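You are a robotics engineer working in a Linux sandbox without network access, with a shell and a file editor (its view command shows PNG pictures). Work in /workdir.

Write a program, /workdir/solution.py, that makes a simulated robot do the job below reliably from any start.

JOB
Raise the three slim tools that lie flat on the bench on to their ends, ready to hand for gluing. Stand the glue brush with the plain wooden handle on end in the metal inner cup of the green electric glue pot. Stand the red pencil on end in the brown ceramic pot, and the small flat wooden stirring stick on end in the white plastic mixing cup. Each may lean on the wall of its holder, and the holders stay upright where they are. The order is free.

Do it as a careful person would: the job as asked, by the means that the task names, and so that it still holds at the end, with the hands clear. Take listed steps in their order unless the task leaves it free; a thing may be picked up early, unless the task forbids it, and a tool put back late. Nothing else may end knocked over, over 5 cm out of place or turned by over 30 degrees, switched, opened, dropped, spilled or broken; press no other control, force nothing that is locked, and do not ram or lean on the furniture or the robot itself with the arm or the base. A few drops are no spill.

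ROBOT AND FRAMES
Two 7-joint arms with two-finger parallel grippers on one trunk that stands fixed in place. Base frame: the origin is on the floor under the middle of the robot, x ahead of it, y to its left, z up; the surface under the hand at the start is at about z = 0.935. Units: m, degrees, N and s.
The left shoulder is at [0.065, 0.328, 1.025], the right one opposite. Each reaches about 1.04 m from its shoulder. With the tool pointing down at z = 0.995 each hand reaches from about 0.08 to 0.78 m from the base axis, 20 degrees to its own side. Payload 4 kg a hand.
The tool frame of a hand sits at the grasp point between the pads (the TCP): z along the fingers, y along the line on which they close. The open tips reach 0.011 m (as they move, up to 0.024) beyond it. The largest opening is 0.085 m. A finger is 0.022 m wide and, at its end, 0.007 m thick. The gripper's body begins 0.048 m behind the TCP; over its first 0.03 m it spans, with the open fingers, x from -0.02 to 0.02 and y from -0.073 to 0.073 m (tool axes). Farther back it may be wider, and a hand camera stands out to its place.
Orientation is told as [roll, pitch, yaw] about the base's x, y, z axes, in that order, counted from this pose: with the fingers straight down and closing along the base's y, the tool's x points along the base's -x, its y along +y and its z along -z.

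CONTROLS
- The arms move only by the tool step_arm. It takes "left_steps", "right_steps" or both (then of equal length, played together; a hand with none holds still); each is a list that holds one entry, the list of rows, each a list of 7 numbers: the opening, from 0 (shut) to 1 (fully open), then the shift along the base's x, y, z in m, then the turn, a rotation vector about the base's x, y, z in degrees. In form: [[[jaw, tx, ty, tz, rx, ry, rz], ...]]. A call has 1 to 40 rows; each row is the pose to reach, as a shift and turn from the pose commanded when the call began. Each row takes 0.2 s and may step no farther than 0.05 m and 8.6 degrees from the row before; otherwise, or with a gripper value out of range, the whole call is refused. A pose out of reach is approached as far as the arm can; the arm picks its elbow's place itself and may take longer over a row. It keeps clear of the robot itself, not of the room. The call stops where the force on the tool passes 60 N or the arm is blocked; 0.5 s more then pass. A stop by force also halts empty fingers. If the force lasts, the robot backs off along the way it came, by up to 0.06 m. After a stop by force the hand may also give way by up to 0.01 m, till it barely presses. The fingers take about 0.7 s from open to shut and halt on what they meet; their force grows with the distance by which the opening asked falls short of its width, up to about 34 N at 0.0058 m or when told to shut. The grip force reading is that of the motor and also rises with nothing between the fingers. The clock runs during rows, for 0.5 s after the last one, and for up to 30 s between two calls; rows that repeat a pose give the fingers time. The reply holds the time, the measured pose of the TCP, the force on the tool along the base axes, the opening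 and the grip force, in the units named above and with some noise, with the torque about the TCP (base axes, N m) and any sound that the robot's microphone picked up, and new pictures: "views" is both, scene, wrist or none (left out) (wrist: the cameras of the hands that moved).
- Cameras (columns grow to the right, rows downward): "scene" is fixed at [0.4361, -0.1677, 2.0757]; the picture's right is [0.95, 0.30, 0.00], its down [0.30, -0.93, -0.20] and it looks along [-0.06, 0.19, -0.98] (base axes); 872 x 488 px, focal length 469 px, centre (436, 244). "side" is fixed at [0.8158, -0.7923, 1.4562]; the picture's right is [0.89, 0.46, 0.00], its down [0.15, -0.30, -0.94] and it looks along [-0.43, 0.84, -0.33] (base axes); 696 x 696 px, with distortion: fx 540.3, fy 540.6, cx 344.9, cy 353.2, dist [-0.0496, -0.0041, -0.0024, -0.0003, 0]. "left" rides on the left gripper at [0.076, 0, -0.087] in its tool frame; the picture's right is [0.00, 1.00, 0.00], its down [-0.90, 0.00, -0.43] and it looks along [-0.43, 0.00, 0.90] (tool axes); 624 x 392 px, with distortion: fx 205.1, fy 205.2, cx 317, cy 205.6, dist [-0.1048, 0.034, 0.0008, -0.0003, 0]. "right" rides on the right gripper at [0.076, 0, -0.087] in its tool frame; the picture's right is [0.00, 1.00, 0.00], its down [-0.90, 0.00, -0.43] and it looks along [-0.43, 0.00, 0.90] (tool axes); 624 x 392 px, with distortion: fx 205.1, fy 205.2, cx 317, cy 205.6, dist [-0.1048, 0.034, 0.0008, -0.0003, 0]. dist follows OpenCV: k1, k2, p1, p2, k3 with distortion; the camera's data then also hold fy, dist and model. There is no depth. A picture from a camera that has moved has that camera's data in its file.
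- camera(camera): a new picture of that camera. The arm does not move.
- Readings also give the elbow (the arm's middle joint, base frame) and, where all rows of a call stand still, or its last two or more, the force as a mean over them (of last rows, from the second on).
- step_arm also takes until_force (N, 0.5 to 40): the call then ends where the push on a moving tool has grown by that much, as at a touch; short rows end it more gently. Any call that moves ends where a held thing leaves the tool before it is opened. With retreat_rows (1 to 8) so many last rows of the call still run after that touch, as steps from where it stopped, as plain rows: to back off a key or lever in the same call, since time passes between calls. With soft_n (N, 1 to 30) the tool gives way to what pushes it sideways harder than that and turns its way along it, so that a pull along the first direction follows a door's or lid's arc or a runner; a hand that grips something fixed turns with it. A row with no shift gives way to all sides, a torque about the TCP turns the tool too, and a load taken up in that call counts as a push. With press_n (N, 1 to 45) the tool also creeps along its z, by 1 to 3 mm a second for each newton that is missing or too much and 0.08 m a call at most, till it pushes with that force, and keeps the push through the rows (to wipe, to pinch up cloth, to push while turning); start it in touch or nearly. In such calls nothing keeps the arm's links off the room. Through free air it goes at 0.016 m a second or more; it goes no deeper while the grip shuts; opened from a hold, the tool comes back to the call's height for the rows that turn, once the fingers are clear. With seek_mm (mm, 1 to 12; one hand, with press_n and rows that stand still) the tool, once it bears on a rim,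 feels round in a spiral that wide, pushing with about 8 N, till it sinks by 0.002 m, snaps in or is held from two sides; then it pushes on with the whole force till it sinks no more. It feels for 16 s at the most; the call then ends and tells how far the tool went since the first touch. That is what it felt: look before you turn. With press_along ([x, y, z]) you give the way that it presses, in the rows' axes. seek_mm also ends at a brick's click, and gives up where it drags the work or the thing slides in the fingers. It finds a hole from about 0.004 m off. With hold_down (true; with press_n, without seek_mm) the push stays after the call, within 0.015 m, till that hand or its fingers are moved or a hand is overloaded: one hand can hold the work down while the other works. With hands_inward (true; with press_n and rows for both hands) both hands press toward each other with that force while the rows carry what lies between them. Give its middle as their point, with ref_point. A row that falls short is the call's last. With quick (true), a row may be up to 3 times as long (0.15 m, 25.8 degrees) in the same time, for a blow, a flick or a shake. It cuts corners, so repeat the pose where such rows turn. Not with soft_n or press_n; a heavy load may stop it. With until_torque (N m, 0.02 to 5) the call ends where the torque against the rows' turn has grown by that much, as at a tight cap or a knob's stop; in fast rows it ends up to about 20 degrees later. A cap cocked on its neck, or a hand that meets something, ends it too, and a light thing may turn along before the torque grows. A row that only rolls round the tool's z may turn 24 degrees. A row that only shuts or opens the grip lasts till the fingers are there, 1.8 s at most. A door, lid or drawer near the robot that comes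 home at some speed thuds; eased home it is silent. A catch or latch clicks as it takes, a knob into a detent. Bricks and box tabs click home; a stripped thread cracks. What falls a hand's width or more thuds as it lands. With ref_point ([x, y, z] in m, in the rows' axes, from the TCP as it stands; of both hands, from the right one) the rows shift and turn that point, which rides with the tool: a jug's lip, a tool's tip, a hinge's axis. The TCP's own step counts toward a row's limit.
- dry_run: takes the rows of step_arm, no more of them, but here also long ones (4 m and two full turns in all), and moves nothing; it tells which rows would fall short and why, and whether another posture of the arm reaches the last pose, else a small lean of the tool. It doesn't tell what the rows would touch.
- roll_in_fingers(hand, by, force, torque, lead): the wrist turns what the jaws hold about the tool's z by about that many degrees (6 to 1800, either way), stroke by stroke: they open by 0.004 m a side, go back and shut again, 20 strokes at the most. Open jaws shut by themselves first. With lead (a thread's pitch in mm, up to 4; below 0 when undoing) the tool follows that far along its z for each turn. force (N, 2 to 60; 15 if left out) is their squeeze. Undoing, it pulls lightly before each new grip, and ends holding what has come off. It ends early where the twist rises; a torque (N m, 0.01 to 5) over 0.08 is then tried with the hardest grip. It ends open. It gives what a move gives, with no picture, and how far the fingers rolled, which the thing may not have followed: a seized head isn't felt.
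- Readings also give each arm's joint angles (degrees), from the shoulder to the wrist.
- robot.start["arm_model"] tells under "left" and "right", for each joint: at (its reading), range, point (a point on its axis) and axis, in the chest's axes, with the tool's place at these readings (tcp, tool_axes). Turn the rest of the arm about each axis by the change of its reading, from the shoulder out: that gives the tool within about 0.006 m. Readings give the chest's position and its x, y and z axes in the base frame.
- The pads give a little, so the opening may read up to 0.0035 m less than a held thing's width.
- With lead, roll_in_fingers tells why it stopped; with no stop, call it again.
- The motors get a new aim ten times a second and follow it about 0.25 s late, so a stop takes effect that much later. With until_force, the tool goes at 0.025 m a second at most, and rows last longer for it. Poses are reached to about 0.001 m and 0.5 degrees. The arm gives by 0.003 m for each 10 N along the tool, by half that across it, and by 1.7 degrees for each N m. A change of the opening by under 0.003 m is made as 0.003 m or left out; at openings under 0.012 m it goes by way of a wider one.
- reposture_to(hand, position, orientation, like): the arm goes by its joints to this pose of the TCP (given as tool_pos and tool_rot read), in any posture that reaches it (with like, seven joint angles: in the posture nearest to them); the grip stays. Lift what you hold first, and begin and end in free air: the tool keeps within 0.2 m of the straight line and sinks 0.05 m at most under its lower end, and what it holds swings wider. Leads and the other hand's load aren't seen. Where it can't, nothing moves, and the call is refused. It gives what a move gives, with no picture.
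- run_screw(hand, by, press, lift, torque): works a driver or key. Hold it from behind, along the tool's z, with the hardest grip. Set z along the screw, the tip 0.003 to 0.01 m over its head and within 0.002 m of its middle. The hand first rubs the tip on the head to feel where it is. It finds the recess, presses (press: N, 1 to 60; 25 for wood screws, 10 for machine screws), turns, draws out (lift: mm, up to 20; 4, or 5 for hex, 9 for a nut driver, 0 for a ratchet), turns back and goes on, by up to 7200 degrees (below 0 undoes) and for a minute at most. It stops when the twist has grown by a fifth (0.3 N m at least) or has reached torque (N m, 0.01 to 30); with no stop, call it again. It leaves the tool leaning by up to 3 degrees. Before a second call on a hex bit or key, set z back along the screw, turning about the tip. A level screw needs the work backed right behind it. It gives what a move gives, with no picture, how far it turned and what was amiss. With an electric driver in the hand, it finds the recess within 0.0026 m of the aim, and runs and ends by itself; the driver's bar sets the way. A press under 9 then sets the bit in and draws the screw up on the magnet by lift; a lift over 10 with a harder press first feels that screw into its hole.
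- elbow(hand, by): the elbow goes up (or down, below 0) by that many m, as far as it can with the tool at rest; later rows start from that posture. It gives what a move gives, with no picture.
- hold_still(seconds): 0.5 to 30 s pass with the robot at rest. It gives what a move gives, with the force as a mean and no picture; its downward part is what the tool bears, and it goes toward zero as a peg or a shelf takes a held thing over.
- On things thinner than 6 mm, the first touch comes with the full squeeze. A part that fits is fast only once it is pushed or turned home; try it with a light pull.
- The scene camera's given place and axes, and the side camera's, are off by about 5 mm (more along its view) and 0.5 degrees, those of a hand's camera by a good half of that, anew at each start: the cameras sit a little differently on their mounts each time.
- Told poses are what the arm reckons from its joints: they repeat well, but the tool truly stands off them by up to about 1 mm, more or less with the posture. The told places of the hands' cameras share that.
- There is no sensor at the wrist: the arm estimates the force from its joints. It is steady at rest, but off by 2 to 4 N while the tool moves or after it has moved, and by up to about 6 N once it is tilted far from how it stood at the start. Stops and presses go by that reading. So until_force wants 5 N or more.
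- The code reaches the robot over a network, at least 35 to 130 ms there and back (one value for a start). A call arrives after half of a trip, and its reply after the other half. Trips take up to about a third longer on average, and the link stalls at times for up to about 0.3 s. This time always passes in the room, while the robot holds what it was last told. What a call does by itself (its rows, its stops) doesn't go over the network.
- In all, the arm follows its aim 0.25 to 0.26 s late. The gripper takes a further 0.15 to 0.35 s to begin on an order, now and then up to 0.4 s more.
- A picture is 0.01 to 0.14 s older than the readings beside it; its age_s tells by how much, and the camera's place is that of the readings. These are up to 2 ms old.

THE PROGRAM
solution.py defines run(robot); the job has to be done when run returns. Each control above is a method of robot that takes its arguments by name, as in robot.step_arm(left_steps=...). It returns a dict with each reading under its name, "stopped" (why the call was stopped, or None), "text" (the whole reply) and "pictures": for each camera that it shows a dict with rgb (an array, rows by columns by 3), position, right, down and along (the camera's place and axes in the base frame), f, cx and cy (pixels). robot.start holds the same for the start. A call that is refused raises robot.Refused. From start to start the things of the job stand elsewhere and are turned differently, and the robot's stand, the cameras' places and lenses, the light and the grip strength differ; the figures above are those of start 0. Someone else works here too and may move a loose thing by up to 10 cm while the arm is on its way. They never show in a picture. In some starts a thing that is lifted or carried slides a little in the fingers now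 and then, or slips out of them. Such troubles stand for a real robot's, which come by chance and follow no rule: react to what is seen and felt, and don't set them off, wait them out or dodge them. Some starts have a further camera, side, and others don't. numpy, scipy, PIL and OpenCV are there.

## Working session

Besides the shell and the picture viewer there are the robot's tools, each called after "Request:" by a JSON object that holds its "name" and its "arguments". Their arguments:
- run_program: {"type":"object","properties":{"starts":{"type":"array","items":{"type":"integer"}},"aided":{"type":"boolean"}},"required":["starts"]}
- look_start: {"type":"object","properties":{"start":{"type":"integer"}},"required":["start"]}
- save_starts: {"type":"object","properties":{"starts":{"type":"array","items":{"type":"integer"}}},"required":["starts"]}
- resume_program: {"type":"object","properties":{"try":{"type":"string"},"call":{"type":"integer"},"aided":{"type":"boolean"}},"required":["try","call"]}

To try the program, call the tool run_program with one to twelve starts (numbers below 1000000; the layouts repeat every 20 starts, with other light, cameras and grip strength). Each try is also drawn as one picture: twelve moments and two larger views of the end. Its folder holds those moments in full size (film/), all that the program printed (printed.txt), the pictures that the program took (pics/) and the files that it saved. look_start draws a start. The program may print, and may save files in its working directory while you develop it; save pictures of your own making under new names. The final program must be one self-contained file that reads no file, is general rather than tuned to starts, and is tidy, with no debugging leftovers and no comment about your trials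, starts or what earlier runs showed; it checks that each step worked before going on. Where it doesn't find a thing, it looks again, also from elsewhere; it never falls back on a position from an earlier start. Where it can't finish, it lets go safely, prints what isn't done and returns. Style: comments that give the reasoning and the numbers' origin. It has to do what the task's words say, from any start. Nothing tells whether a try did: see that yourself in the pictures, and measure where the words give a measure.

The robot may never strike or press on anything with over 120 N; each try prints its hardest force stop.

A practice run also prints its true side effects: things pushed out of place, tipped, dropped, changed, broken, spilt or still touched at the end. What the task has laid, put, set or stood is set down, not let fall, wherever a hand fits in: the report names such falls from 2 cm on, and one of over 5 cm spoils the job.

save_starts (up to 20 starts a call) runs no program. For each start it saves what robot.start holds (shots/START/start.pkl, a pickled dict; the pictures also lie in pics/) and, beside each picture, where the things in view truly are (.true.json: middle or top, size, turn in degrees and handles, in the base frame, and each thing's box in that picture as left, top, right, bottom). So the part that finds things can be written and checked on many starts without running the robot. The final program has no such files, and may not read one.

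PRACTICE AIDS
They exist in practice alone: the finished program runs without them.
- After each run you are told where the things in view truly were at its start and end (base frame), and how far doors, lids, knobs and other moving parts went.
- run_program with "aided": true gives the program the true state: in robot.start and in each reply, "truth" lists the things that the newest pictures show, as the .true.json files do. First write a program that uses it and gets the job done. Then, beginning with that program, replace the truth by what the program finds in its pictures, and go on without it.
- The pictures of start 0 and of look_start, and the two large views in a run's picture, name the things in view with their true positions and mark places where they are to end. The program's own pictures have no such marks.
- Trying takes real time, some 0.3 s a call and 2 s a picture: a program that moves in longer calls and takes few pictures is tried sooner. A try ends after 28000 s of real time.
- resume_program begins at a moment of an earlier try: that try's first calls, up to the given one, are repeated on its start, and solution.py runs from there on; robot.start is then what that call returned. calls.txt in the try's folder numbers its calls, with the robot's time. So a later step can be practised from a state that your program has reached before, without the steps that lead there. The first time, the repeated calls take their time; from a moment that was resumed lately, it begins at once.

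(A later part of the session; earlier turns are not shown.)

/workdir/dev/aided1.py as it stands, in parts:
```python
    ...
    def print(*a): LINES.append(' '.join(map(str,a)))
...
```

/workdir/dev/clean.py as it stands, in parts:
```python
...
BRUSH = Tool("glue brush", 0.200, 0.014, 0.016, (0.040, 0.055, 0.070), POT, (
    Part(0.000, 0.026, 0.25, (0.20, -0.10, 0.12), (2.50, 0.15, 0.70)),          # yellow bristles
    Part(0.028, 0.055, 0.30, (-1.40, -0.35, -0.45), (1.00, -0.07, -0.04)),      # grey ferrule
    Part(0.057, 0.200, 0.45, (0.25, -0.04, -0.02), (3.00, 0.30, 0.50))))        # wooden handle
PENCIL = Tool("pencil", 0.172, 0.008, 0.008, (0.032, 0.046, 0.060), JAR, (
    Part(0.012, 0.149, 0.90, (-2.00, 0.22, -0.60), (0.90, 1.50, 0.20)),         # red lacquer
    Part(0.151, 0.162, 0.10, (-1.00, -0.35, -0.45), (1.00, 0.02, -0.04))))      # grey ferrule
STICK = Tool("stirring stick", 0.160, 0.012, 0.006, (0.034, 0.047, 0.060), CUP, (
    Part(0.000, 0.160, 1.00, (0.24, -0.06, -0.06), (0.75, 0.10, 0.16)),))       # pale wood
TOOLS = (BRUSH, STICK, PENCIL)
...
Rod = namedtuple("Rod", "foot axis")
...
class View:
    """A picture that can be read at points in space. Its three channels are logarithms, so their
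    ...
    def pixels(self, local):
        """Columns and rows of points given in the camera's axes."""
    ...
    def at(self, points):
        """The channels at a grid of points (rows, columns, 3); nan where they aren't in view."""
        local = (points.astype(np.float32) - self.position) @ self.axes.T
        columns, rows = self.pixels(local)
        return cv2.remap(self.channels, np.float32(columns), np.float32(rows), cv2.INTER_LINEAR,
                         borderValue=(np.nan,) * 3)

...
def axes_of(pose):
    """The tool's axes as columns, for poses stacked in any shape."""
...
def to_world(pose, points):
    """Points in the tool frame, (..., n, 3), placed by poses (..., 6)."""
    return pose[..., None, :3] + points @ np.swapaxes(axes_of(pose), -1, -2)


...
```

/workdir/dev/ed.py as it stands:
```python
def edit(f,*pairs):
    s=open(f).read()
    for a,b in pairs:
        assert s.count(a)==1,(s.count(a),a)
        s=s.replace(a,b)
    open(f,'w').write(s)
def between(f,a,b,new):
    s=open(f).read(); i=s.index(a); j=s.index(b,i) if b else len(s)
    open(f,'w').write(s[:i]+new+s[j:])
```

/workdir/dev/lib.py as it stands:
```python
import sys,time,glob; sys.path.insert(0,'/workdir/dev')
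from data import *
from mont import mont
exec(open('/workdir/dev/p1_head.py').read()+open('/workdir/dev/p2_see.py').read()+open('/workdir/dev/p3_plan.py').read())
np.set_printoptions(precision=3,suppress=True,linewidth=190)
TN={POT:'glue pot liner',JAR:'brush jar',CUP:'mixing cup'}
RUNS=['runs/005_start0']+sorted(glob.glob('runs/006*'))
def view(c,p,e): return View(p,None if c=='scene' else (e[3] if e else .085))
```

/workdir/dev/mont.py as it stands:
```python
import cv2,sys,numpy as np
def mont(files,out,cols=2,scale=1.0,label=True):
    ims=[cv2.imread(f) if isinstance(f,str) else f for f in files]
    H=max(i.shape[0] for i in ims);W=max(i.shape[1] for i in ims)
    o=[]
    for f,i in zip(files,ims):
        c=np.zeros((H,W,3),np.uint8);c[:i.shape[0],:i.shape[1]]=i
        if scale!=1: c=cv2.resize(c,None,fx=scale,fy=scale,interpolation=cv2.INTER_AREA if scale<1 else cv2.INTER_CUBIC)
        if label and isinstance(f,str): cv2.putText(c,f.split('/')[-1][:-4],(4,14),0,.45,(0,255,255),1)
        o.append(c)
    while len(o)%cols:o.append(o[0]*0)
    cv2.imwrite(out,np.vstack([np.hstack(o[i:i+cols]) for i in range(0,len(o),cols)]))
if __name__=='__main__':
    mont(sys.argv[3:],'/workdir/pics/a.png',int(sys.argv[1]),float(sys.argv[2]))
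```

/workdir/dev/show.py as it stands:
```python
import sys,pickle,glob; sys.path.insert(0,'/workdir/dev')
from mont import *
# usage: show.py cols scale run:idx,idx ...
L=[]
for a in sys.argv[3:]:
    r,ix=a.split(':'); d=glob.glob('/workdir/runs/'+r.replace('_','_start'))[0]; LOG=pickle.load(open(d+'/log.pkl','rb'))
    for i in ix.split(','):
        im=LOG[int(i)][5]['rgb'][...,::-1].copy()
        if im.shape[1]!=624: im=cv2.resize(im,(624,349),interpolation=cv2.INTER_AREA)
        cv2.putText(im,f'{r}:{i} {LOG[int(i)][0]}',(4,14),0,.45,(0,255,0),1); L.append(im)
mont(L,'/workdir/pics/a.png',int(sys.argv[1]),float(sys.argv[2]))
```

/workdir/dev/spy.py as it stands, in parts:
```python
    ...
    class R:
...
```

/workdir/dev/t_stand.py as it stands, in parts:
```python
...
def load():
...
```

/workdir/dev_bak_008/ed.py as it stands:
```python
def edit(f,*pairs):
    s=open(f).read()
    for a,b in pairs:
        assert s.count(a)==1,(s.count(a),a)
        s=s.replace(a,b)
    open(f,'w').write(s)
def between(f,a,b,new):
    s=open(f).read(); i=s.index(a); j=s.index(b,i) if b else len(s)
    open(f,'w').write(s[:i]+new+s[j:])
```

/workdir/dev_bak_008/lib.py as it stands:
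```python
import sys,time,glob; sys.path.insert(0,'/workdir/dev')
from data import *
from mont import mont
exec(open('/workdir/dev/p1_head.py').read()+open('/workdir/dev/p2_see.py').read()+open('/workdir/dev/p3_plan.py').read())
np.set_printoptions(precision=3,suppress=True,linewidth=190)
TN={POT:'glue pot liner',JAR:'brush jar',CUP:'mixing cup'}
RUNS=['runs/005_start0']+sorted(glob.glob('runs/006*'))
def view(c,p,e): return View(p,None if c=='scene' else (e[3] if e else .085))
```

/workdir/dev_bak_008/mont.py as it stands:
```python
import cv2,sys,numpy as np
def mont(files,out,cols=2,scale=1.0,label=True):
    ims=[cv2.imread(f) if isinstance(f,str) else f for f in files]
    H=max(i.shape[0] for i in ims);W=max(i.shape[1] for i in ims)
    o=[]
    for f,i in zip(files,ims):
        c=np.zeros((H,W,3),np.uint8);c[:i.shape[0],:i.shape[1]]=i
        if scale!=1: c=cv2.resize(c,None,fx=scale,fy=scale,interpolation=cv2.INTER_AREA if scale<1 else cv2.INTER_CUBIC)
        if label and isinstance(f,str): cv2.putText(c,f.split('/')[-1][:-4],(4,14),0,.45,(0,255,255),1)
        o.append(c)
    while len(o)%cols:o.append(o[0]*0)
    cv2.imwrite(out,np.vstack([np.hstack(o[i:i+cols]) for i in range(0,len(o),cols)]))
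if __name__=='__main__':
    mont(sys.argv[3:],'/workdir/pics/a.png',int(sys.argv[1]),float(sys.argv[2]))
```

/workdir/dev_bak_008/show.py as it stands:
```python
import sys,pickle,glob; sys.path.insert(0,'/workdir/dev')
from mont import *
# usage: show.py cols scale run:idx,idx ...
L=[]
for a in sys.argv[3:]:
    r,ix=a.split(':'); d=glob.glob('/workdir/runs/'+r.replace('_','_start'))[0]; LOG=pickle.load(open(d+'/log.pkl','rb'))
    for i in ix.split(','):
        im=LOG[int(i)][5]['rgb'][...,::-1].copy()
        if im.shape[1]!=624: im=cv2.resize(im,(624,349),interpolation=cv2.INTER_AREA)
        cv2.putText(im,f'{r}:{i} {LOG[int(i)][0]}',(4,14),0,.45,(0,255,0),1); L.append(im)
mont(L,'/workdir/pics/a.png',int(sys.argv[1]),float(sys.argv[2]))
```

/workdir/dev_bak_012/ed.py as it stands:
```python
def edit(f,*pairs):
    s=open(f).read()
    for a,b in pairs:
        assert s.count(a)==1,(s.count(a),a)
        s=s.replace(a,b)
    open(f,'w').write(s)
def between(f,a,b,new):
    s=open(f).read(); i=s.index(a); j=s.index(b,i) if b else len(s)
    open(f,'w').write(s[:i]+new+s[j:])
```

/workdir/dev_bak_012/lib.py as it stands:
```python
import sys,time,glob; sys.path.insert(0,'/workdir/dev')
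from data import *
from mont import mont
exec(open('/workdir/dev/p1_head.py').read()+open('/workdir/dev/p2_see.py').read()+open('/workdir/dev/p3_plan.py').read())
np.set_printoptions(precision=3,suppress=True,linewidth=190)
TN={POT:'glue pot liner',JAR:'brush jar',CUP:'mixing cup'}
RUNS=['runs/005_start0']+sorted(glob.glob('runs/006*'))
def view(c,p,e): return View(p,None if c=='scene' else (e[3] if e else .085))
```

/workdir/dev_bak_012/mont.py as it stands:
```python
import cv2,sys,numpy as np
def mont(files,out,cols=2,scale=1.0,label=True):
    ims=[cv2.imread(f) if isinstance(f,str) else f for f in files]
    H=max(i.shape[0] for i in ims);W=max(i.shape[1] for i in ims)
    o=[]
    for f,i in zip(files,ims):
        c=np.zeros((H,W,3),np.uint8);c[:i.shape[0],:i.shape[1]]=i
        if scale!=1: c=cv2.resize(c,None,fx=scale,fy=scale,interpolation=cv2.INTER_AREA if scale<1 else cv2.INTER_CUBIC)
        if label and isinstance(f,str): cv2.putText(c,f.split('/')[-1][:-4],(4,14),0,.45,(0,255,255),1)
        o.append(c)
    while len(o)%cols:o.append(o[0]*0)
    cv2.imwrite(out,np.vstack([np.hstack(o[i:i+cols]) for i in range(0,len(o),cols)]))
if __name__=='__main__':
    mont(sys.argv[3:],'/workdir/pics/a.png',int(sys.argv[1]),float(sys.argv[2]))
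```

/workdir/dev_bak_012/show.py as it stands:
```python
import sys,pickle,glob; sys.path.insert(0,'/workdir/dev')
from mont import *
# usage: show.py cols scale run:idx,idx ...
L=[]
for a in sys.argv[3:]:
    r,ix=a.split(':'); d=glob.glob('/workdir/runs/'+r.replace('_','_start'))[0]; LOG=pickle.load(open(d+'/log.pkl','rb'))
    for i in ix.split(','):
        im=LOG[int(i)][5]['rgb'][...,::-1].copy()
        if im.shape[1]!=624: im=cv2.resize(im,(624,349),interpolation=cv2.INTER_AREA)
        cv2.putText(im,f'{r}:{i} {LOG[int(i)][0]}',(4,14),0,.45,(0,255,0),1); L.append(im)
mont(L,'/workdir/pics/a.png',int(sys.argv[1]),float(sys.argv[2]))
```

```bash
cd /workdir; cat > dev/t_held.py <<'E'
exec(open('dev/lib.py').read())
D=pickle.load(open('dev/held.pkl','rb'))
for d in D: d['tool']=[t for t in TOOLS if t.name==d['tool']][0]; d['held']=Rod(*d['held'])
P=dict(SIG=.8,G0=.3,WA=1.,PS=.02,PA=0.,SC=(.25,.1,.1),HP=2.5,TH=0.)
def ridges(view):
    ch=cv2.GaussianBlur(np.nan_to_num(view.channels)/np.float32(P['SC']),(0,0),P['SIG'])
    out=[]
    for dx in (1,0):
        g=np.linalg.norm(cv2.Sobel(ch,-1,dx,1-dx,scale=1/8),axis=-1)
        g=ndimage.uniform_filter1d(g,5,axis=1-dx)
        m=ndimage.gaussian_filter1d(g,P['HP'],axis=dx)
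        out.append((g-m)/(m+P['G0']))
    view.channels=np.dstack(out+[out[0]])
    return view
def strip(view,pose,pivot,angle,t):
    a=np.radians(angle); axis=np.stack([np.cos(a),0*a,np.sin(a)],-1)
    pts=pivot+t[...,None]*axis[:,None,:]   # n, m,3
    pts=pts[...,None,:]+ACROSS[:,None]*np.array([0,1.,0])
    w=to_world(pose,pts.reshape(-1,len(ACROSS),3))
    return view.at(w).reshape(*pts.shape[:-1],3)[...,:2]
ACROSS=np.arange(-.012,.0121,.0005)
def est(ref,cur,full=False):
    tool,held=ref['tool'],ref['held']; L=tool.length/2+ref['hold']; piv=held.foot+held.axis*L
    t=np.arange(.016,L+.008,.001)
    A=strip(ridges(View(ref['pic'])),ref['pose'],piv,np.array([ref['tilt']]),t[None])[0]
    A=np.maximum(np.nan_to_num(A)-P['TH'],0)**2*[1,P['WA']]; A/=A.sum()
    v=ridges(View(cur['pic']))
    angles=ref['tilt']+np.arange(-4,60.,2.); slides=np.arange(-4,21)
    tt=t[0]+np.arange(slides[0],len(t)+slides[-1])*.001
    B=np.nan_to_num(strip(v,cur['pose'],piv,angles,np.tile(tt,(len(angles),1))))
    S=np.array([(A*B[:,k:k+len(t)]).sum((1,2,3)) for k in range(len(slides))])
    S=S/S.max()-P['PS']*np.abs(slides)[:,None]/10-P['PA']*np.abs(angles-ref['tilt'])/10
    k,j=np.unravel_index(np.nanargmax(S),S.shape)
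    if full: return A,S
    return angles[j]-ref['tilt'],slides[k],S[k,j],S[4,2]
def pairs():
  for d in D:
    if d['tag']=='fetch': ref=d; continue
    if d['id'][:3]>='015': yield ref,d
def ev(show=False):
  E=[]
  for ref,d in pairs():
    t0=time.time(); a,s,sc,s0=est(ref,d); ta,ts=d['phi']-ref['phi'],1000*(d['s']-ref['s']); E.append((a-ta,s-ts))
    if show and (abs(a-ta)>3.5 or abs(s-ts)>3 or ta>10): print(d['id'],d['tool'].name[:4],d['tag'][-5:],d['tilt'],d['hold'],f'true {ta:.0f} {ts:.0f} est {a:.0f} {s} score {sc:.2f} {s0:.2f}  {time.time()-t0:.2f}s')
  print(P,np.sqrt(np.mean(np.square(E),0)),np.abs(E).max(0),flush=True)
if __name__=='__main__':
  for a in sys.argv[1:] or ['']:
    P.update(eval(f'dict({a})')); ev(True)
E
python dev/t_held.py '' 'WA=3' 'WA=1,G0=.1' 2>&1 | grep -v Warn; nproc
```

```text
015_13:12 stir bring 30.0 0.047 true 4 -0 est -4 -4 score 0.98 0.88  0.14s
015_13:14 stir stand 30.0 0.047 true 5 -0 est -4 7 score 0.99 0.84  0.11s
015_13:26 penc stand 15.0 0.032 true -0 -1 est 52 -2 score 0.99 0.96  0.10s
015_13:39 glue bring 15.0 0.04 true 3 -0 est 28 3 score 0.99 -0.51  0.12s
015_14:12 stir bring 15.0 0.06 true 1 -1 est 26 20 score 0.96 0.25  0.12s
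015_14:14 stir stand 15.0 0.06 true -0 1 est -4 2 score 1.00 0.84  0.12s
015_14:41 penc bring 15.0 0.046 true 2 -1 est -4 -4 score 0.99 0.12  0.11s
015_14:43 penc stand 15.0 0.046 true 1 0 est 38 18 score 1.80 1.13  0.11s
015_17:18 penc stand 15.0 0.032 true 1 0 est 8 9 score 0.98 0.91  0.12s
015_17:31 glue stand 15.0 0.04 true 1 1 est 4 4 score 0.99 0.82  0.12s
015_17:40 stir bring 30.0 0.034 true 0 1 est 0 7 score 0.99 0.98  0.09s
015_17:42 stir stand 30.0 0.034 true -1 1 est 0 20 score 0.96 0.66  0.09s
015_23:18 stir bring 30.0 0.034 true 0 -0 est -4 19 score 0.96 0.79  0.10s
015_23:20 stir stand 30.0 0.034 true 0 1 est -4 4 score 0.99 0.81  0.12s
015_23:29 penc bring 0.0 0.06 true -0 -0 est 52 20 score 0.96 0.26  0.13s
015_23:31 penc stand 0.0 0.06 true -1 -1 est -4 -4 score 0.99 0.66  0.12s
015_26:9 glue stand 15.0 0.07 true 0 -1 est -4 -4 score 0.99 0.95  0.11s
015_26:18 stir bring 30.0 0.034 true 1 0 est 52 20 score 0.96 0.61  0.09s
015_26:20 stir stand 30.0 0.034 true 2 -0 est 44 20 score 0.96 0.27  0.09s
015_26:36 penc stand 0.0 0.046 true -1 -0 est 58 20 score 20.23 9.43  0.09s
015_32:17 penc bring 15.0 0.032 true 3 -1 est 10 12 score 11.08 5.80  0.09s
015_32:19 penc stand 15.0 0.032 true 2 -0 est 14 20 score 3.53 1.71  0.12s
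015_32:37 stir bring 30.0 0.034 true 1 -0 est -4 2 score 1.00 0.98  0.11s
015_34:21 stir bring 30.0 0.034 true 4 0 est 48 1 score 1.00 -0.10  0.13s
015_34:23 stir stand 30.0 0.034 true 3 1 est 36 18 score 0.96 -0.19  0.12s
015_34:32 penc bring 15.0 0.06 true -1 -0 est 2 3 score 0.99 0.98  0.14s
015_34:34 penc stand 15.0 0.06 true -1 0 est 20 8 score 0.96 0.62  0.14s
015_35:7 glue bring 15.0 0.04 true 2 7 est 22 -1 score 1.00 -0.18  0.13s
015_35:9 glue stand 15.0 0.04 true 2 7 est -4 0 score 1.00 0.49  0.13s
015_35:18 stir bring 30.0 0.034 true -1 -0 est -2 -4 score 0.99 0.68  0.11s
015_35:20 stir stand 30.0 0.034 true 1 -0 est 16 -1 score 1.00 0.61  0.11s
015_35:29 penc bring 15.0 0.032 true 2 0 est 58 20 score 0.96 -344.37  0.12s
015_35:31 penc stand 15.0 0.032 true 3 0 est 58 20 score 0.96 -3.45  0.11s
015_36:12 stir bring 15.0 0.06 true 44 8 est 36 3 score 0.98 -0.05  0.14s
015_36:13 stir bring 15.0 0.06 true 43 8 est 38 10 score 0.96 -0.02  0.13s
015_36:15 stir stand 15.0 0.06 true 43 8 est 32 -4 score 0.99 0.47  0.13s
015_36:18 stir bring 15.0 0.06 true 42 8 est 34 1 score 0.98 0.04  0.10s
015_36:20 stir stand 15.0 0.06 true 42 8 est 22 -4 score 0.99 0.57  0.13s
015_36:23 stir bring 15.0 0.06 true 40 8 est 34 6 score 0.98 0.07  0.13s
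015_36:25 stir stand 15.0 0.06 true 38 8 est 30 0 score 1.00 0.42  0.13s
015_36:104 penc bring 0.0 0.06 true -0 1 est -2 -4 score 0.99 0.98  0.11s
015_36:106 penc stand 0.0 0.06 true -0 1 est 2 -4 score 0.99 0.97  0.11s
015_37:20 stir bring 30.0 0.06 true -1 1 est -4 -4 score 0.99 0.96  0.13s
015_37:36 penc stand 30.0 0.032 true 1 0 est 20 -4 score 0.99 0.93  0.13s
{'SIG': 0.8, 'G0': 0.3, 'WA': 1.0, 'PS': 0.02, 'PA': 0.0, 'SC': (0.25, 0.1, 0.1), 'HP': 2.5, 'TH': 0.0} [21.03   9.599] [58.718 20.625]
015_13:12 stir bring 30.0 0.047 true 4 -0 est 0 -4 score 0.98 0.86  0.13s
015_13:14 stir stand 30.0 0.047 true 5 -0 est -4 7 score 0.99 0.81  0.12s
015_13:39 glue bring 15.0 0.04 true 3 -0 est 28 3 score 0.99 -0.39  0.13s
015_14:12 stir bring 15.0 0.06 true 1 -1 est 24 18 score 0.96 0.27  0.13s
015_14:14 stir stand 15.0 0.06 true -0 1 est -4 2 score 1.00 0.84  0.13s
015_14:41 penc bring 15.0 0.046 true 2 -1 est -2 -2 score 1.00 0.75  0.13s
015_14:43 penc stand 15.0 0.046 true 1 0 est 56 18 score 2.18 1.19  0.13s
015_17:16 penc bring 15.0 0.032 true 0 0 est 4 4 score 0.99 0.99  0.12s
015_17:18 penc stand 15.0 0.032 true 1 0 est 10 12 score 0.98 0.91  0.12s
015_17:42 stir stand 30.0 0.034 true -1 1 est 0 20 score 0.96 0.73  0.13s
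015_23:18 stir bring 30.0 0.034 true 0 -0 est -4 20 score 0.96 0.84  0.08s
015_23:20 stir stand 30.0 0.034 true 0 1 est -4 7 score 0.98 0.86  0.08s
015_23:29 penc bring 0.0 0.06 true -0 -0 est 54 -3 score 0.98 0.23  0.11s
015_26:18 stir bring 30.0 0.034 true 1 0 est 52 20 score 0.96 0.70  0.08s
015_26:20 stir stand 30.0 0.034 true 2 -0 est 44 20 score 0.96 0.37  0.08s
015_26:36 penc stand 0.0 0.046 true -1 -0 est 58 17 score 52.40 21.15  0.11s
015_32:17 penc bring 15.0 0.032 true 3 -1 est 10 12 score 33.47 14.93  0.11s
015_32:19 penc stand 15.0 0.032 true 2 -0 est 14 20 score 5.85 2.16  0.08s
015_34:21 stir bring 30.0 0.034 true 4 0 est 54 -4 score 0.99 -0.10  0.10s
015_34:23 stir stand 30.0 0.034 true 3 1 est 36 18 score 0.96 -0.16  0.09s
015_34:32 penc bring 15.0 0.06 true -1 -0 est 2 3 score 0.99 0.98  0.12s
015_34:34 penc stand 15.0 0.06 true -1 0 est 10 18 score 0.96 0.65  0.12s
015_35:7 glue bring 15.0 0.04 true 2 7 est 22 0 score 1.00 -0.37  0.12s
015_35:18 stir bring 30.0 0.034 true -1 -0 est -2 -4 score 0.99 0.69  0.10s
015_35:20 stir stand 30.0 0.034 true 1 -0 est 20 -3 score 0.99 0.78  0.11s
015_35:29 penc bring 15.0 0.032 true 2 0 est -2 -4 score 184.01 144.65  0.11s
015_35:31 penc stand 15.0 0.032 true 3 0 est 58 20 score 0.96 -3.31  0.10s
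015_36:12 stir bring 15.0 0.06 true 44 8 est 36 3 score 0.99 -0.05  0.11s
015_36:13 stir bring 15.0 0.06 true 43 8 est 38 10 score 0.96 -0.02  0.11s
015_36:15 stir stand 15.0 0.06 true 43 8 est 32 -4 score 0.99 0.44  0.11s
015_36:18 stir bring 15.0 0.06 true 42 8 est 34 1 score 0.98 0.05  0.10s
015_36:20 stir stand 15.0 0.06 true 42 8 est 34 1 score 1.00 0.56  0.09s
015_36:23 stir bring 15.0 0.06 true 40 8 est 34 6 score 0.98 0.07  0.10s
015_36:25 stir stand 15.0 0.06 true 38 8 est 30 0 score 1.00 0.39  0.09s
015_36:104 penc bring 0.0 0.06 true -0 1 est -2 -4 score 0.99 0.98  0.10s
015_36:106 penc stand 0.0 0.06 true -0 1 est 2 -4 score 0.99 0.97  0.10s
015_37:20 stir bring 30.0 0.06 true -1 1 est -2 -3 score 0.99 0.96  0.11s
015_37:22 stir stand 30.0 0.06 true -1 1 est -2 -3 score 0.99 0.91  0.11s
015_37:36 penc stand 30.0 0.032 true 1 0 est 4 5 score 0.99 0.97  0.11s
{'SIG': 0.8, 'G0': 0.3, 'WA': 3, 'PS': 0.02, 'PA': 0.0, 'SC': (0.25, 0.1, 0.1), 'HP': 2.5, 'TH': 0.0} [19.282  8.918] [58.718 20.364]
015_13:12 stir bring 30.0 0.047 true 4 -0 est -4 10 score 0.98 0.86  0.11s
015_13:14 stir stand 30.0 0.047 true 5 -0 est -4 7 score 0.99 0.83  0.10s
015_13:39 glue bring 15.0 0.04 true 3 -0 est 28 3 score 0.99 -0.69  0.11s
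015_13:41 glue stand 15.0 0.04 true 3 0 est -4 12 score 0.98 0.42  0.10s
015_14:12 stir bring 15.0 0.06 true 1 -1 est 24 16 score 0.97 0.23  0.10s
015_14:14 stir stand 15.0 0.06 true -0 1 est -4 2 score 1.00 0.85  0.11s
015_14:41 penc bring 15.0 0.046 true 2 -1 est -4 -4 score 0.99 -0.02  0.11s
015_14:43 penc stand 15.0 0.046 true 1 0 est 38 18 score 1.65 1.12  0.09s
015_17:18 penc stand 15.0 0.032 true 1 0 est 6 6 score 0.98 0.91  0.09s
015_17:31 glue stand 15.0 0.04 true 1 1 est 4 4 score 0.99 0.88  0.10s
015_17:42 stir stand 30.0 0.034 true -1 1 est 0 20 score 0.96 0.68  0.08s
015_23:18 stir bring 30.0 0.034 true 0 -0 est -4 20 score 0.96 0.74  0.08s
015_23:20 stir stand 30.0 0.034 true 0 1 est -4 4 score 0.99 0.82  0.08s
015_23:29 penc bring 0.0 0.06 true -0 -0 est 54 20 score 0.96 0.11  0.11s
015_26:7 glue bring 15.0 0.07 true 0 0 est -4 5 score 0.99 0.97  0.11s
015_26:9 glue stand 15.0 0.07 true 0 -1 est -4 -4 score 0.99 0.95  0.11s
015_26:18 stir bring 30.0 0.034 true 1 0 est 52 20 score 0.96 0.55  0.08s
015_26:20 stir stand 30.0 0.034 true 2 -0 est 50 20 score 0.96 0.11  0.09s
015_26:36 penc stand 0.0 0.046 true -1 -0 est 56 20 score 13.89 6.29  0.12s
015_32:17 penc bring 15.0 0.032 true 3 -1 est 12 16 score 7.94 4.20  0.13s
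015_32:19 penc stand 15.0 0.032 true 2 -0 est 14 20 score 3.42 1.63  0.10s
015_34:21 stir bring 30.0 0.034 true 4 0 est 48 1 score 0.97 -0.20  0.12s
015_34:23 stir stand 30.0 0.034 true 3 1 est 36 18 score 0.96 -0.30  0.10s
015_34:32 penc bring 15.0 0.06 true -1 -0 est 2 3 score 0.99 0.98  0.13s
015_34:34 penc stand 15.0 0.06 true -1 0 est 20 8 score 0.97 0.62  0.11s
015_35:7 glue bring 15.0 0.04 true 2 7 est 22 -1 score 1.00 -0.21  0.12s
015_35:9 glue stand 15.0 0.04 true 2 7 est -4 0 score 1.00 0.50  0.13s
015_35:18 stir bring 30.0 0.034 true -1 -0 est -2 -4 score 0.99 0.67  0.10s
015_35:20 stir stand 30.0 0.034 true 1 -0 est 20 -3 score 0.99 0.56  0.14s
015_35:29 penc bring 15.0 0.032 true 2 0 est -2 -4 score 230.39 205.27  0.14s
015_35:31 penc stand 15.0 0.032 true 3 0 est 58 20 score 0.96 -3.94  0.13s
015_36:12 stir bring 15.0 0.06 true 44 8 est 36 3 score 0.99 -0.07  0.12s
015_36:13 stir bring 15.0 0.06 true 43 8 est 38 10 score 0.97 -0.01  0.09s
015_36:15 stir stand 15.0 0.06 true 43 8 est 32 -4 score 0.99 0.46  0.14s
015_36:18 stir bring 15.0 0.06 true 42 8 est 34 1 score 0.99 0.05  0.11s
015_36:20 stir stand 15.0 0.06 true 42 8 est 22 -4 score 0.99 0.57  0.12s
015_36:23 stir bring 15.0 0.06 true 40 8 est 34 6 score 0.98 0.07  0.12s
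015_36:25 stir stand 15.0 0.06 true 38 8 est 30 0 score 1.00 0.38  0.12s
015_36:104 penc bring 0.0 0.06 true -0 1 est -2 -4 score 0.99 0.98  0.13s
015_36:106 penc stand 0.0 0.06 true -0 1 est 2 -4 score 0.99 0.97  0.11s
015_37:20 stir bring 30.0 0.06 true -1 1 est -2 -3 score 0.99 0.97  0.12s
015_37:36 penc stand 30.0 0.032 true 1 0 est 4 5 score 0.99 0.95  0.13s
{'SIG': 0.8, 'G0': 0.1, 'WA': 1, 'PS': 0.02, 'PA': 0.0, 'SC': (0.25, 0.1, 0.1), 'HP': 2.5, 'TH': 0.0} [18.822  9.42 ] [56.718 20.46 ]
2
```

```bash
cd /workdir; cat > dev/t_held.py <<'E'
exec(open('dev/lib.py').read())
D=pickle.load(open('dev/held.pkl','rb'))
for d in D: d['tool']=[t for t in TOOLS if t.name==d['tool']][0]; d['held']=Rod(*d['held'])
P=dict(SC=(.3,.1,.1),G=2.,PS=6.,PA=.002,DR=2.5,W=1.,WM=1.,FL=.003)
MARKS={BRUSH:(.056,.027),STICK:(0.,),PENCIL:(.017,)}
def match_held(view,pose,tool,held,swings,slides):
    reach=held.foot[0]/-held.axis[0]; pivot=held.foot+reach*held.axis
    axes=Rotation.from_rotvec(-np.radians(swings)[:,None]*[0,1,0]).apply(-held.axis)
    t=np.arange(.02,reach+.04,.001); y=np.arange(-.004,.0041,.001)
    pts=pivot+t[:,None]*axes[:,None,None]+y[:,None,None]*np.array([0,1,0])
    pts=to_world(pose,pts.reshape(-1,len(t),3)); side=axes_of(pose)[:,1]
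    sc=np.float32(P['SC'])
    d=.01*np.linalg.norm(pts-view.position,axis=-1,keepdims=True)*view.axes[1]
    at=lambda p:view.at(p)/sc
    mid=at(pts); apart=np.minimum(*[np.linalg.norm(mid-at(pts+k*(tool.width/2+P['FL'])*side),axis=-1) for k in (1,-1)])
    own=np.median(mid[:,:30],1,keepdims=True)
    inside=np.nan_to_num(np.clip(np.minimum(apart,P['DR']-np.linalg.norm((mid-own)[...,1:],axis=-1)),0,1),nan=.5)
    step=np.linalg.norm(sum(at(pts+d+k*side)-at(pts-d+k*side) for k in (-.0015,0,.0015))/3,axis=-1)
    step=np.nan_to_num(step/(step+P['G']),nan=.45)
    idx=[np.int32(np.round((reach+slides-m-t[0])/.001)) for m in MARKS[tool]]
    S=P['W']*np.cumsum(inside-.5,1)[:,idx[0]]/30+P['WM']*sum(step[:,i] for i in idx)
    S=S.reshape(len(swings),len(y),-1).max(1)-P['PS']*np.abs(slides)-P['PA']*np.abs(swings)[:,None]
    i,k=np.unravel_index(S.argmax(),S.shape)
    return Rod(pivot+(reach+slides[k])*axes[i],-axes[i]),swings[i],slides[k]
def ev(show=6):
  E=[];R=[]
  for d in D:
    v=View(d['pic']); t=d['tool']
    if d['tag']=='fetch':
        base,_,s0=match_held(v,d['pose'],t,d['held'],np.zeros(1),np.arange(-.015,.0151,.001)); ref=d
        R.append((round(1000*(s0-d['s'])),d['id'],t.name[:4])); continue
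    if d['id'][:3]<'015':
        base=d['held']; base=Rod(base.foot-d['s']*base.axis,base.axis); ref=dict(phi=d['tilt'],s=d['s'])
    _,a,s=match_held(v,d['pose'],t,base,np.arange(-2,60.,1),np.arange(-.002,.025,.001))
    ta,ts=d['phi']-ref['phi'],1000*(d['s']-ref['s']); E.append((a-ta,1000*s-ts,f"{d['id']} {t.name[:4]} {d['tilt']:.0f} {d['hold']} true {ta:.0f} {ts:.0f} est {a:.0f} {1000*s:.0f}"))
  e=np.array([x[:2] for x in E]); print(P,np.sqrt(np.mean(e**2,0)),np.abs(e).max(0),flush=True)
  for x in sorted(E,key=lambda x:-abs(x[0])-abs(x[1])/2)[:show]: print('  ',x[2])
  if show: print('  ref',sorted(R,key=lambda r:-abs(r[0]))[:8])
if __name__=='__main__':
  for a in sys.argv[1:] or ['']:
    P.update(eval(f'dict({a})')); ev(12)
E
time python dev/t_held.py  2>&1 | grep -v Warn
```

```text
{'SC': (0.3, 0.1, 0.1), 'G': 2.0, 'PS': 6.0, 'PA': 0.002, 'DR': 2.5, 'W': 1.0, 'WM': 1.0, 'FL': 0.003} [17.135 19.151] [53.375 25.562]
   015_17:18 penc 15 0.032 true 1 0 est 54 24
   015_32:19 penc 15 0.032 true 2 -0 est 54 25
   012_22:19 penc 15 0.06 true 3 0 est 50 23
   015_34:34 penc 15 0.06 true -1 0 est 44 24
   015_36:104 penc 0 0.06 true -0 1 est 41 23
   014_21:39 stir 15 0.047 true 1 0 est 50 5
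   012_16:20 penc 15 0.06 true -0 0 est 48 -2
   012_24:13 stir 15 0.034 true -1 0 est 36 25
   012_16:13 stir 15 0.06 true -0 0 est 34 19
   014_30:18 stir 15 0.034 true 1 0 est 34 21
   015_36:106 penc 0 0.06 true -0 1 est 30 23
   015_14:12 stir 15 0.06 true 1 -1 est 33 16
  ref [(10, '015_14:23', 'penc'), (-6, '015_13:23', 'penc'), (6, '015_17:15', 'penc'), (6, '015_26:33', 'penc'), (6, '015_32:6', 'glue'), (-6, '015_32:11', 'stir'), (-6, '015_32:36', 'stir'), (-6, '015_34:31', 'penc')]
real	0m12.555s
user	0m10.835s
sys	0m1.915s
```

```bash
cd /workdir; python - <<'E'
import sys; sys.path.insert(0,'dev')
from ed import *
between('dev/t_held.py','def match_held','def ev','''def match_held(view,pose,tool,held,swings,slides,dbg=False):
    reach=held.foot[0]/-held.axis[0]; pivot=held.foot+reach*held.axis
    axes=Rotation.from_rotvec(-np.radians(swings)[:,None]*[0,1,0]).apply(-held.axis)
    strip=cv2.blur(view.channels,(3,1))[:int(view.centre[1])]/np.float32(P['SC'])
    flank=round(view.focal[0]*(tool.width/2+P['FL'])/.11); cols=int(view.centre[0])+np.arange(-10,11)
    mid=strip[:,cols]
    apart=np.minimum(*[np.linalg.norm(mid-strip[:,cols+k],axis=-1) for k in (flank,-flank)])
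    own=np.median(mid[-60:],0)
    inside=np.clip(np.minimum(apart,P['DR']-np.linalg.norm((mid-own)[...,1:],axis=-1)),0,1)
    run=np.cumsum(inside[::-1]-P['I0'],0)[::-1]/40
    step=np.linalg.norm(ndimage.gaussian_filter(mid,(1,1,0),order=(1,0,0)),axis=-1)
    step=step/(step+P['G']); step[0]=P['U']
    marks=pivot+(reach+slides[:,None]-MARKS[tool])[...,None]*axes[:,None,None]
    rows=view.pixels((to_world(pose,marks)-view.position)@view.axes.T)[1]
    rows=np.clip(np.int32(np.round(rows)),0,len(strip)-1)
    S=(P['W']*run[rows[...,0]]+step[rows].sum(-2)).max(-1)-P['PS']*np.abs(slides)-P['PA']*np.abs(swings)[:,None]
    i,k=np.unravel_index(S.argmax(),S.shape)
    return Rod(pivot+(reach+slides[k])*axes[i],-axes[i]),swings[i],slides[k]
''')
edit('dev/t_held.py',("G=2.,","G=.5,U=.4,I0=.5,"))
E
time python dev/t_held.py  2>&1 | grep -v Warn
```

```text
{'SC': (0.3, 0.1, 0.1), 'G': 0.5, 'U': 0.4, 'I0': 0.5, 'PS': 6.0, 'PA': 0.002, 'DR': 2.5, 'W': 1.0, 'WM': 1.0, 'FL': 0.003} [5.673 4.516] [38.293 25.109]
   015_34:34 penc 15 0.06 true -1 0 est 37 0
   015_35:31 penc 15 0.032 true 3 0 est 38 0
   014_23:15 penc 0 0.06 true 1 0 est 21 1
   014_26:6 glue 15 0.055 true 6 0 est -2 25
   015_13:39 glue 15 0.04 true 3 -0 est -2 25
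   015_36:12 stir 15 0.06 true 44 8 est 35 -1
   015_36:15 stir 15 0.06 true 43 8 est 34 0
   015_36:13 stir 15 0.06 true 43 8 est 35 -1
   014_27:5 glue 15 0.04 true -1 0 est -2 22
   015_36:18 stir 15 0.06 true 42 8 est 34 0
   015_36:25 stir 15 0.06 true 38 8 est 30 -1
   015_36:20 stir 15 0.06 true 42 8 est 34 0
  ref [(14, '015_17:10', 'stir'), (11, '015_14:23', 'penc'), (7, '015_26:33', 'penc'), (-6, '015_13:23', 'penc'), (6, '015_17:15', 'penc'), (-6, '015_32:11', 'stir'), (-6, '015_32:36', 'stir'), (-6, '015_34:31', 'penc')]
real	0m1.964s
user	0m1.969s
sys	0m0.159s
```

```bash
cd /workdir; cat > dev/t_held2.py <<'E'
exec(open('dev/t_held.py').read().split("if __name__")[0])
L=[]
for i in sys.argv[1:]:
    d=[d for d in D if d['id']==i][0]; im=d['pic']['rgb'][:230,277:357,::-1].copy(); cv2.putText(im,i,(2,226),0,.35,(0,255,0),1); L.append(im)
mont(L,'pics/a.png',len(L),2.5)
E
python dev/t_held2.py 015_34:34 015_35:31 014_23:15 014_26:6 015_13:39 014_27:5 015_17:10 015_14:23
```

```text
(no output)
```

View /workdir/pics/a.png

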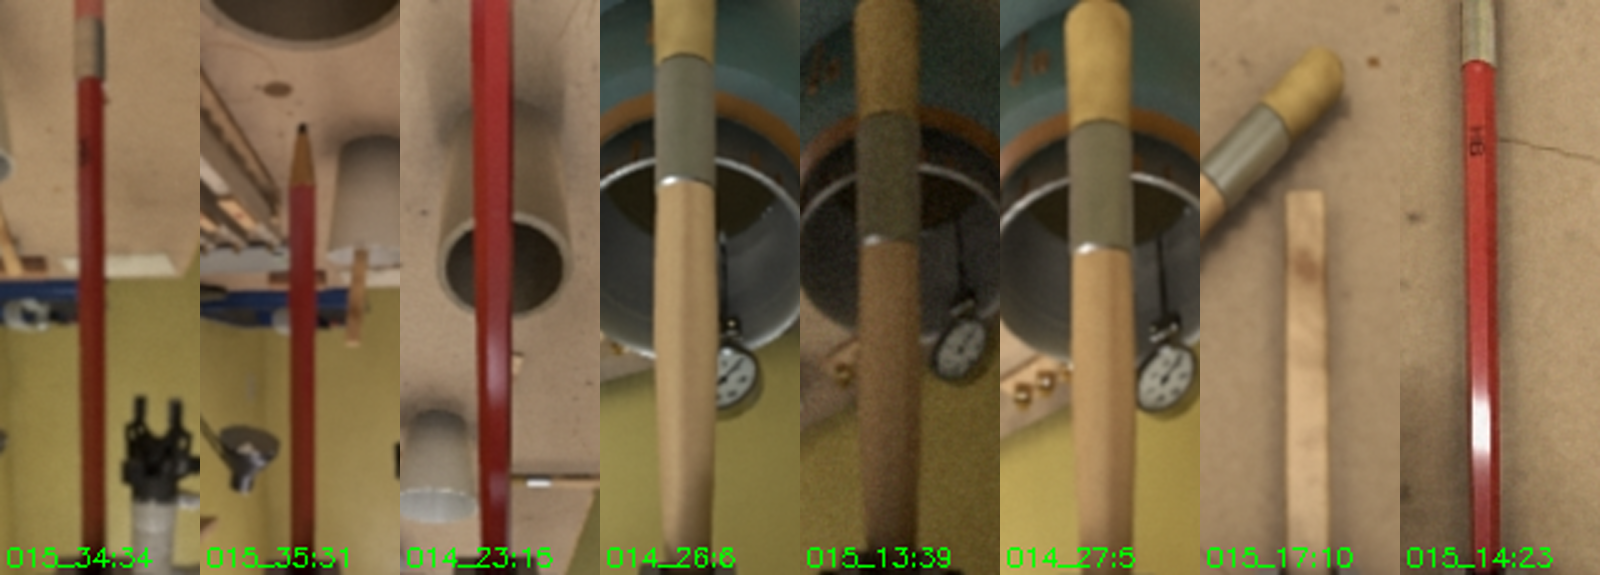

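```bash
cd /workdir; python - <<'E'
import sys; sys.path.insert(0,'dev')
from ed import *
between('dev/t_held.py','def match_held','def ev','''MARKS={BRUSH:((.056,(0,-.2,-.25)),(.027,(0,.05,.4))),STICK:((0.,(0,-.15,-.25)),),PENCIL:((.017,(0,-.8,0)),)}
def match_held(view,pose,tool,held,swings,slides,dbg=False):
    reach=held.foot[0]/-held.axis[0]; pivot=held.foot+reach*held.axis
    axes=Rotation.from_rotvec(-np.radians(swings)[:,None]*[0,1,0]).apply(-held.axis)
    strip=cv2.blur(view.channels,(3,1))[:int(view.centre[1])]
    flank=round(view.focal[0]*(tool.width/2+P['FL'])/.11); cols=int(view.centre[0])+np.arange(-10,11)
    mid=strip[:,cols]
    apart=np.minimum(*[np.linalg.norm((mid-strip[:,cols+k])/P['SC'],axis=-1) for k in (flank,-flank)])
    S=0
    for n,(at,change) in enumerate(MARKS[tool]):
        level=mid@change/np.dot(change,change)
        step=ndimage.gaussian_filter(-level,(1.5,1),order=(1,0))
        fit=step/(np.abs(step)+P['G']); fit[0]=P['U']
        if n==0:
            inside=np.clip(np.minimum(apart,P['DS']*(P['DR']-level+np.median(level[-60:],0))),0,1)
            fit+=P['W']*np.cumsum(inside[::-1]-P['I0'],0)[::-1]/40
        marks=pivot+(reach+slides[:,None]-at)*axes[:,None]
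        rows=view.pixels((to_world(pose,marks)-view.position)@view.axes.T)[1]
        S=S+fit[np.clip(np.int32(np.round(rows)),0,len(strip)-1)]
    S=S.max(-1)-P['PS']*np.abs(slides)-P['PA']*np.abs(swings)[:,None]
    i,k=np.unravel_index(S.argmax(),S.shape)
    return Rod(pivot+(reach+slides[k])*axes[i],-axes[i]),swings[i],slides[k]
''')
edit('dev/t_held.py',("G=.5,","G=.1,DS=3,"),("DR=2.5","DR=.8"),("ev(12)","ev(8 if len(sys.argv)<3 else 0)"))
E
time python dev/t_held.py  2>&1 | grep -v Warn;  python dev/t_held.py DR=1.2 DR=.8,W=.5 W=2 W=1,I0=.7 I0=.5,U=.6 | cut -c 150-
```

```text
{'SC': (0.3, 0.1, 0.1), 'G': 0.1, 'DS': 3, 'U': 0.4, 'I0': 0.5, 'PS': 6.0, 'PA': 0.002, 'DR': 0.8, 'W': 1.0, 'WM': 1.0, 'FL': 0.003} [2.804 4.056] [ 9.767 23.   ]
   012_19:25 penc 15 0.032 true 1 0 est -2 23
   015_36:12 stir 15 0.06 true 44 8 est 35 0
   015_36:23 stir 15 0.06 true 40 8 est 32 -1
   015_36:15 stir 15 0.06 true 43 8 est 35 0
   015_36:18 stir 15 0.06 true 42 8 est 34 0
   015_36:13 stir 15 0.06 true 43 8 est 35 0
   015_36:20 stir 15 0.06 true 42 8 est 34 0
   015_36:25 stir 15 0.06 true 38 8 est 30 0
  ref [(-10, '015_32:36', 'stir'), (-7, '015_32:11', 'stir'), (7, '015_37:33', 'penc'), (-6, '015_13:23', 'penc'), (6, '015_17:15', 'penc'), (6, '015_26:33', 'penc'), (-6, '015_34:31', 'penc'), (5, '015_23:28', 'penc')]
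7.022 25.   ]
.767 9.042]
499 25.   ]
67 9.042]
767 25.   ]
real	0m1.525s
user	0m1.540s
sys	0m0.156s
```

```bash
cd /workdir; for f in runs/0[01]*_start*/lines.txt; do awk -v f=$(basename $(dirname $f)) '/== /{tool=$3$4} /fetched/{t=$1} /STOP.*left the tool/{print f, tool, $3, $6,$7, "dt", ($3 ~ /lift|fetch/ ? "-" : $1-t)}' $f; done; echo; ls runs/*/lines.txt | wc -l; cat runs/*/lines.txt | grep -c fetched
```

```text
008_start13 gluebrush fetch row 6 dt -
008_start13 stirringstick fetch row 6 dt -
008_start17 stirringstick stand/bring row 1 dt 0.5
012_start13 gluebrush stand/bring row 16 dt 3.8
012_start14 gluebrush stand/bring row 18 dt 4.4
012_start17 gluebrush fetch/pinch row 7 dt -
012_start17 gluebrush fetch/pinch row 4 dt -
012_start17 gluebrush fetch/pinch row 7 dt -
014_start23 gluebrush fetch/pinch row 7 dt -
014_start23 stirringstick fetch/pinch row 5 dt -
014_start31 pencil fetch/pinch row 6 dt -
014_start32 stirringstick fetch/pinch row 6 dt -
014_start32 pencil fetch/pinch row 6 dt -
015_start13 gluebrush fetch/lift row 7 dt -
015_start14 gluebrush fetch/lift row 6 dt -
015_start14 pencil fetch/lift row 6 dt -
015_start17 gluebrush fetch/lift row 10 dt -
015_start17 stirringstick fetch/lift row 6 dt -
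015_start26 pencil fetch/lift row 6 dt -
015_start32 gluebrush stand/bring row 6 dt 1.8
015_start32 stirringstick fetch/lift row 9 dt -
015_start36 gluebrush fetch/lift row 7 dt -

48
134
```

```bash
cd /workdir; grep -h '!!\|END' runs/012_start13/lines.txt runs/012_start14/lines.txt | cut -c1-150 | head -30; python - <<'E'
import pickle
for r in ('012_start13','012_start14'):
    L=pickle.load(open(f'/workdir/runs/{r}/log.pkl','rb'))
    print(r,[(i,l[0],l[6]['glue brush']['centre'],l[6]['glue brush']['tilt']) for i,l in enumerate(L[:9]) if i>2], L[-1][6]['glue pot liner']['centre'])
E
python dev/show.py 2 1.4 012_13:6 012_14:5
```

```text
  49.3 !!STOP stand/bring stopped in row 16 (left hand): the held thing left the tool; the commanded pose is now the measured one
  49.3 !!PRINT Setback with the glue brush: the left hand didn't arrive (stopped in row 16 (left hand): the held thing left the tool; the commanded po
  51.5 !!TOOL SHIFT glue brush [0.418, 0.203, 0.944] [0.408, 0.198, 0.943] 27.0 -154.0
  56.7 !!DRY fetch/hover 15, 16, 17, 18, 19, 20, 21, 22 (row 8: joint 6, 7 at its end (1 is at the shoulder); short by 0.035 m and 105.0 degrees; anot
  56.7 !!DRY fetch/hover 15, 16, 17, 18, 19, 20, 21, 22 (row 8: joint 6, 7 at its end (1 is at the shoulder); short by 0.036 m and 107.0 degrees; anot
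  75.6 !!DRY fetch/hover d would fall short: row 26, 27 (row 26: joint 6, 7 at its end (1 is at the shoulder); short by 0.003 m and 27.0 degrees; anot
  93.9 !!TOOL SHIFT stirring stick [0.308, -0.01, 0.938] [0.306, -0.077, 0.938] -101.0 -101.0
  93.9 !!TOOL SHIFT stirring stick [0.306, -0.077, 0.938] [0.305, -0.105, 0.938] -101.0 -101.0
  93.9    match 7 fetch/still_there/find stirring stick 0.72 [ 0.312 -0.042 76.903] err 63 !!FALSE
 209.6 !!REFUSED reposture_to fetch/hover it found no way there; nothing moved
 232.1 !!REFUSED reposture_to fetch/hover it found no way there; nothing moved
 259.6 !!STOP stand stopped in row 27 (left hand): the force on the tool changed by as much as was asked; the commanded pose now l
 270.7 END cpu 30 [('glue brush', 40), ('stirring stick', 99), ('pencil', 102)]
  54.1 !!STOP stand/bring stopped in row 18 (left hand): the held thing left the tool; the commanded pose is now the measured one
  54.1 !!PRINT Setback with the glue brush: the left hand didn't arrive (stopped in row 18 (left hand): the held thing left the tool; the commanded po
  56.2 !!TOOL SHIFT glue brush [0.416, 0.186, 0.946] [0.37, 0.164, 0.943] 24.0 25.0
  61.9 !!DRY fetch/hover  14, 15, 16, 17, 18, 19, 20, 21 (row 8: joint 6, 7 at its end (1 is at the shoulder); short by 0.025 m and 88.0 degrees; anot
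  61.9 !!DRY fetch/hover  14, 15, 16, 17, 18, 19, 20, 21 (row 8: joint 6, 7 at its end (1 is at the shoulder); short by 0.023 m and 81.0 degrees; anot
  93.3 !!HOLDER SHIFT mixing cup [0.426, 0.001, 0.978] [0.455, -0.003, 0.978] 0
 261.9 END cpu 33 [('glue brush', 11), ('stirring stick', 125), ('pencil', 99)]
012_start13 [(3, 'fetch', [0.3, 0.233, 0.943], 90), (4, 'fetch/still_there', [0.3, 0.233, 0.943], 90), (5, 'survey/overview', [0.408, 0.198, 0.943], 90), (6, 'fetch', [0.408, 0.198, 0.943], 90), (7, 'fetch/still_there', [0.408, 0.198, 0.943], 90), (8, 'fetch', [0.408, 0.198, 0.943], 90)] [0.725, 0.15, 1.056]
012_start14 [(3, 'fetch', [0.3, 0.233, 0.943], 90), (4, 'fetch/still_there', [0.3, 0.233, 0.943], 90), (5, 'survey/overview', [0.37, 0.164, 0.943], 90), (6, 'fetch', [0.37, 0.164, 0.943], 90), (7, 'fetch/still_there', [0.37, 0.164, 0.943], 90), (8, 'stand/bring', [0.37, 0.164, 0.943], 90)] [0.725, 0.15, 1.056]
```

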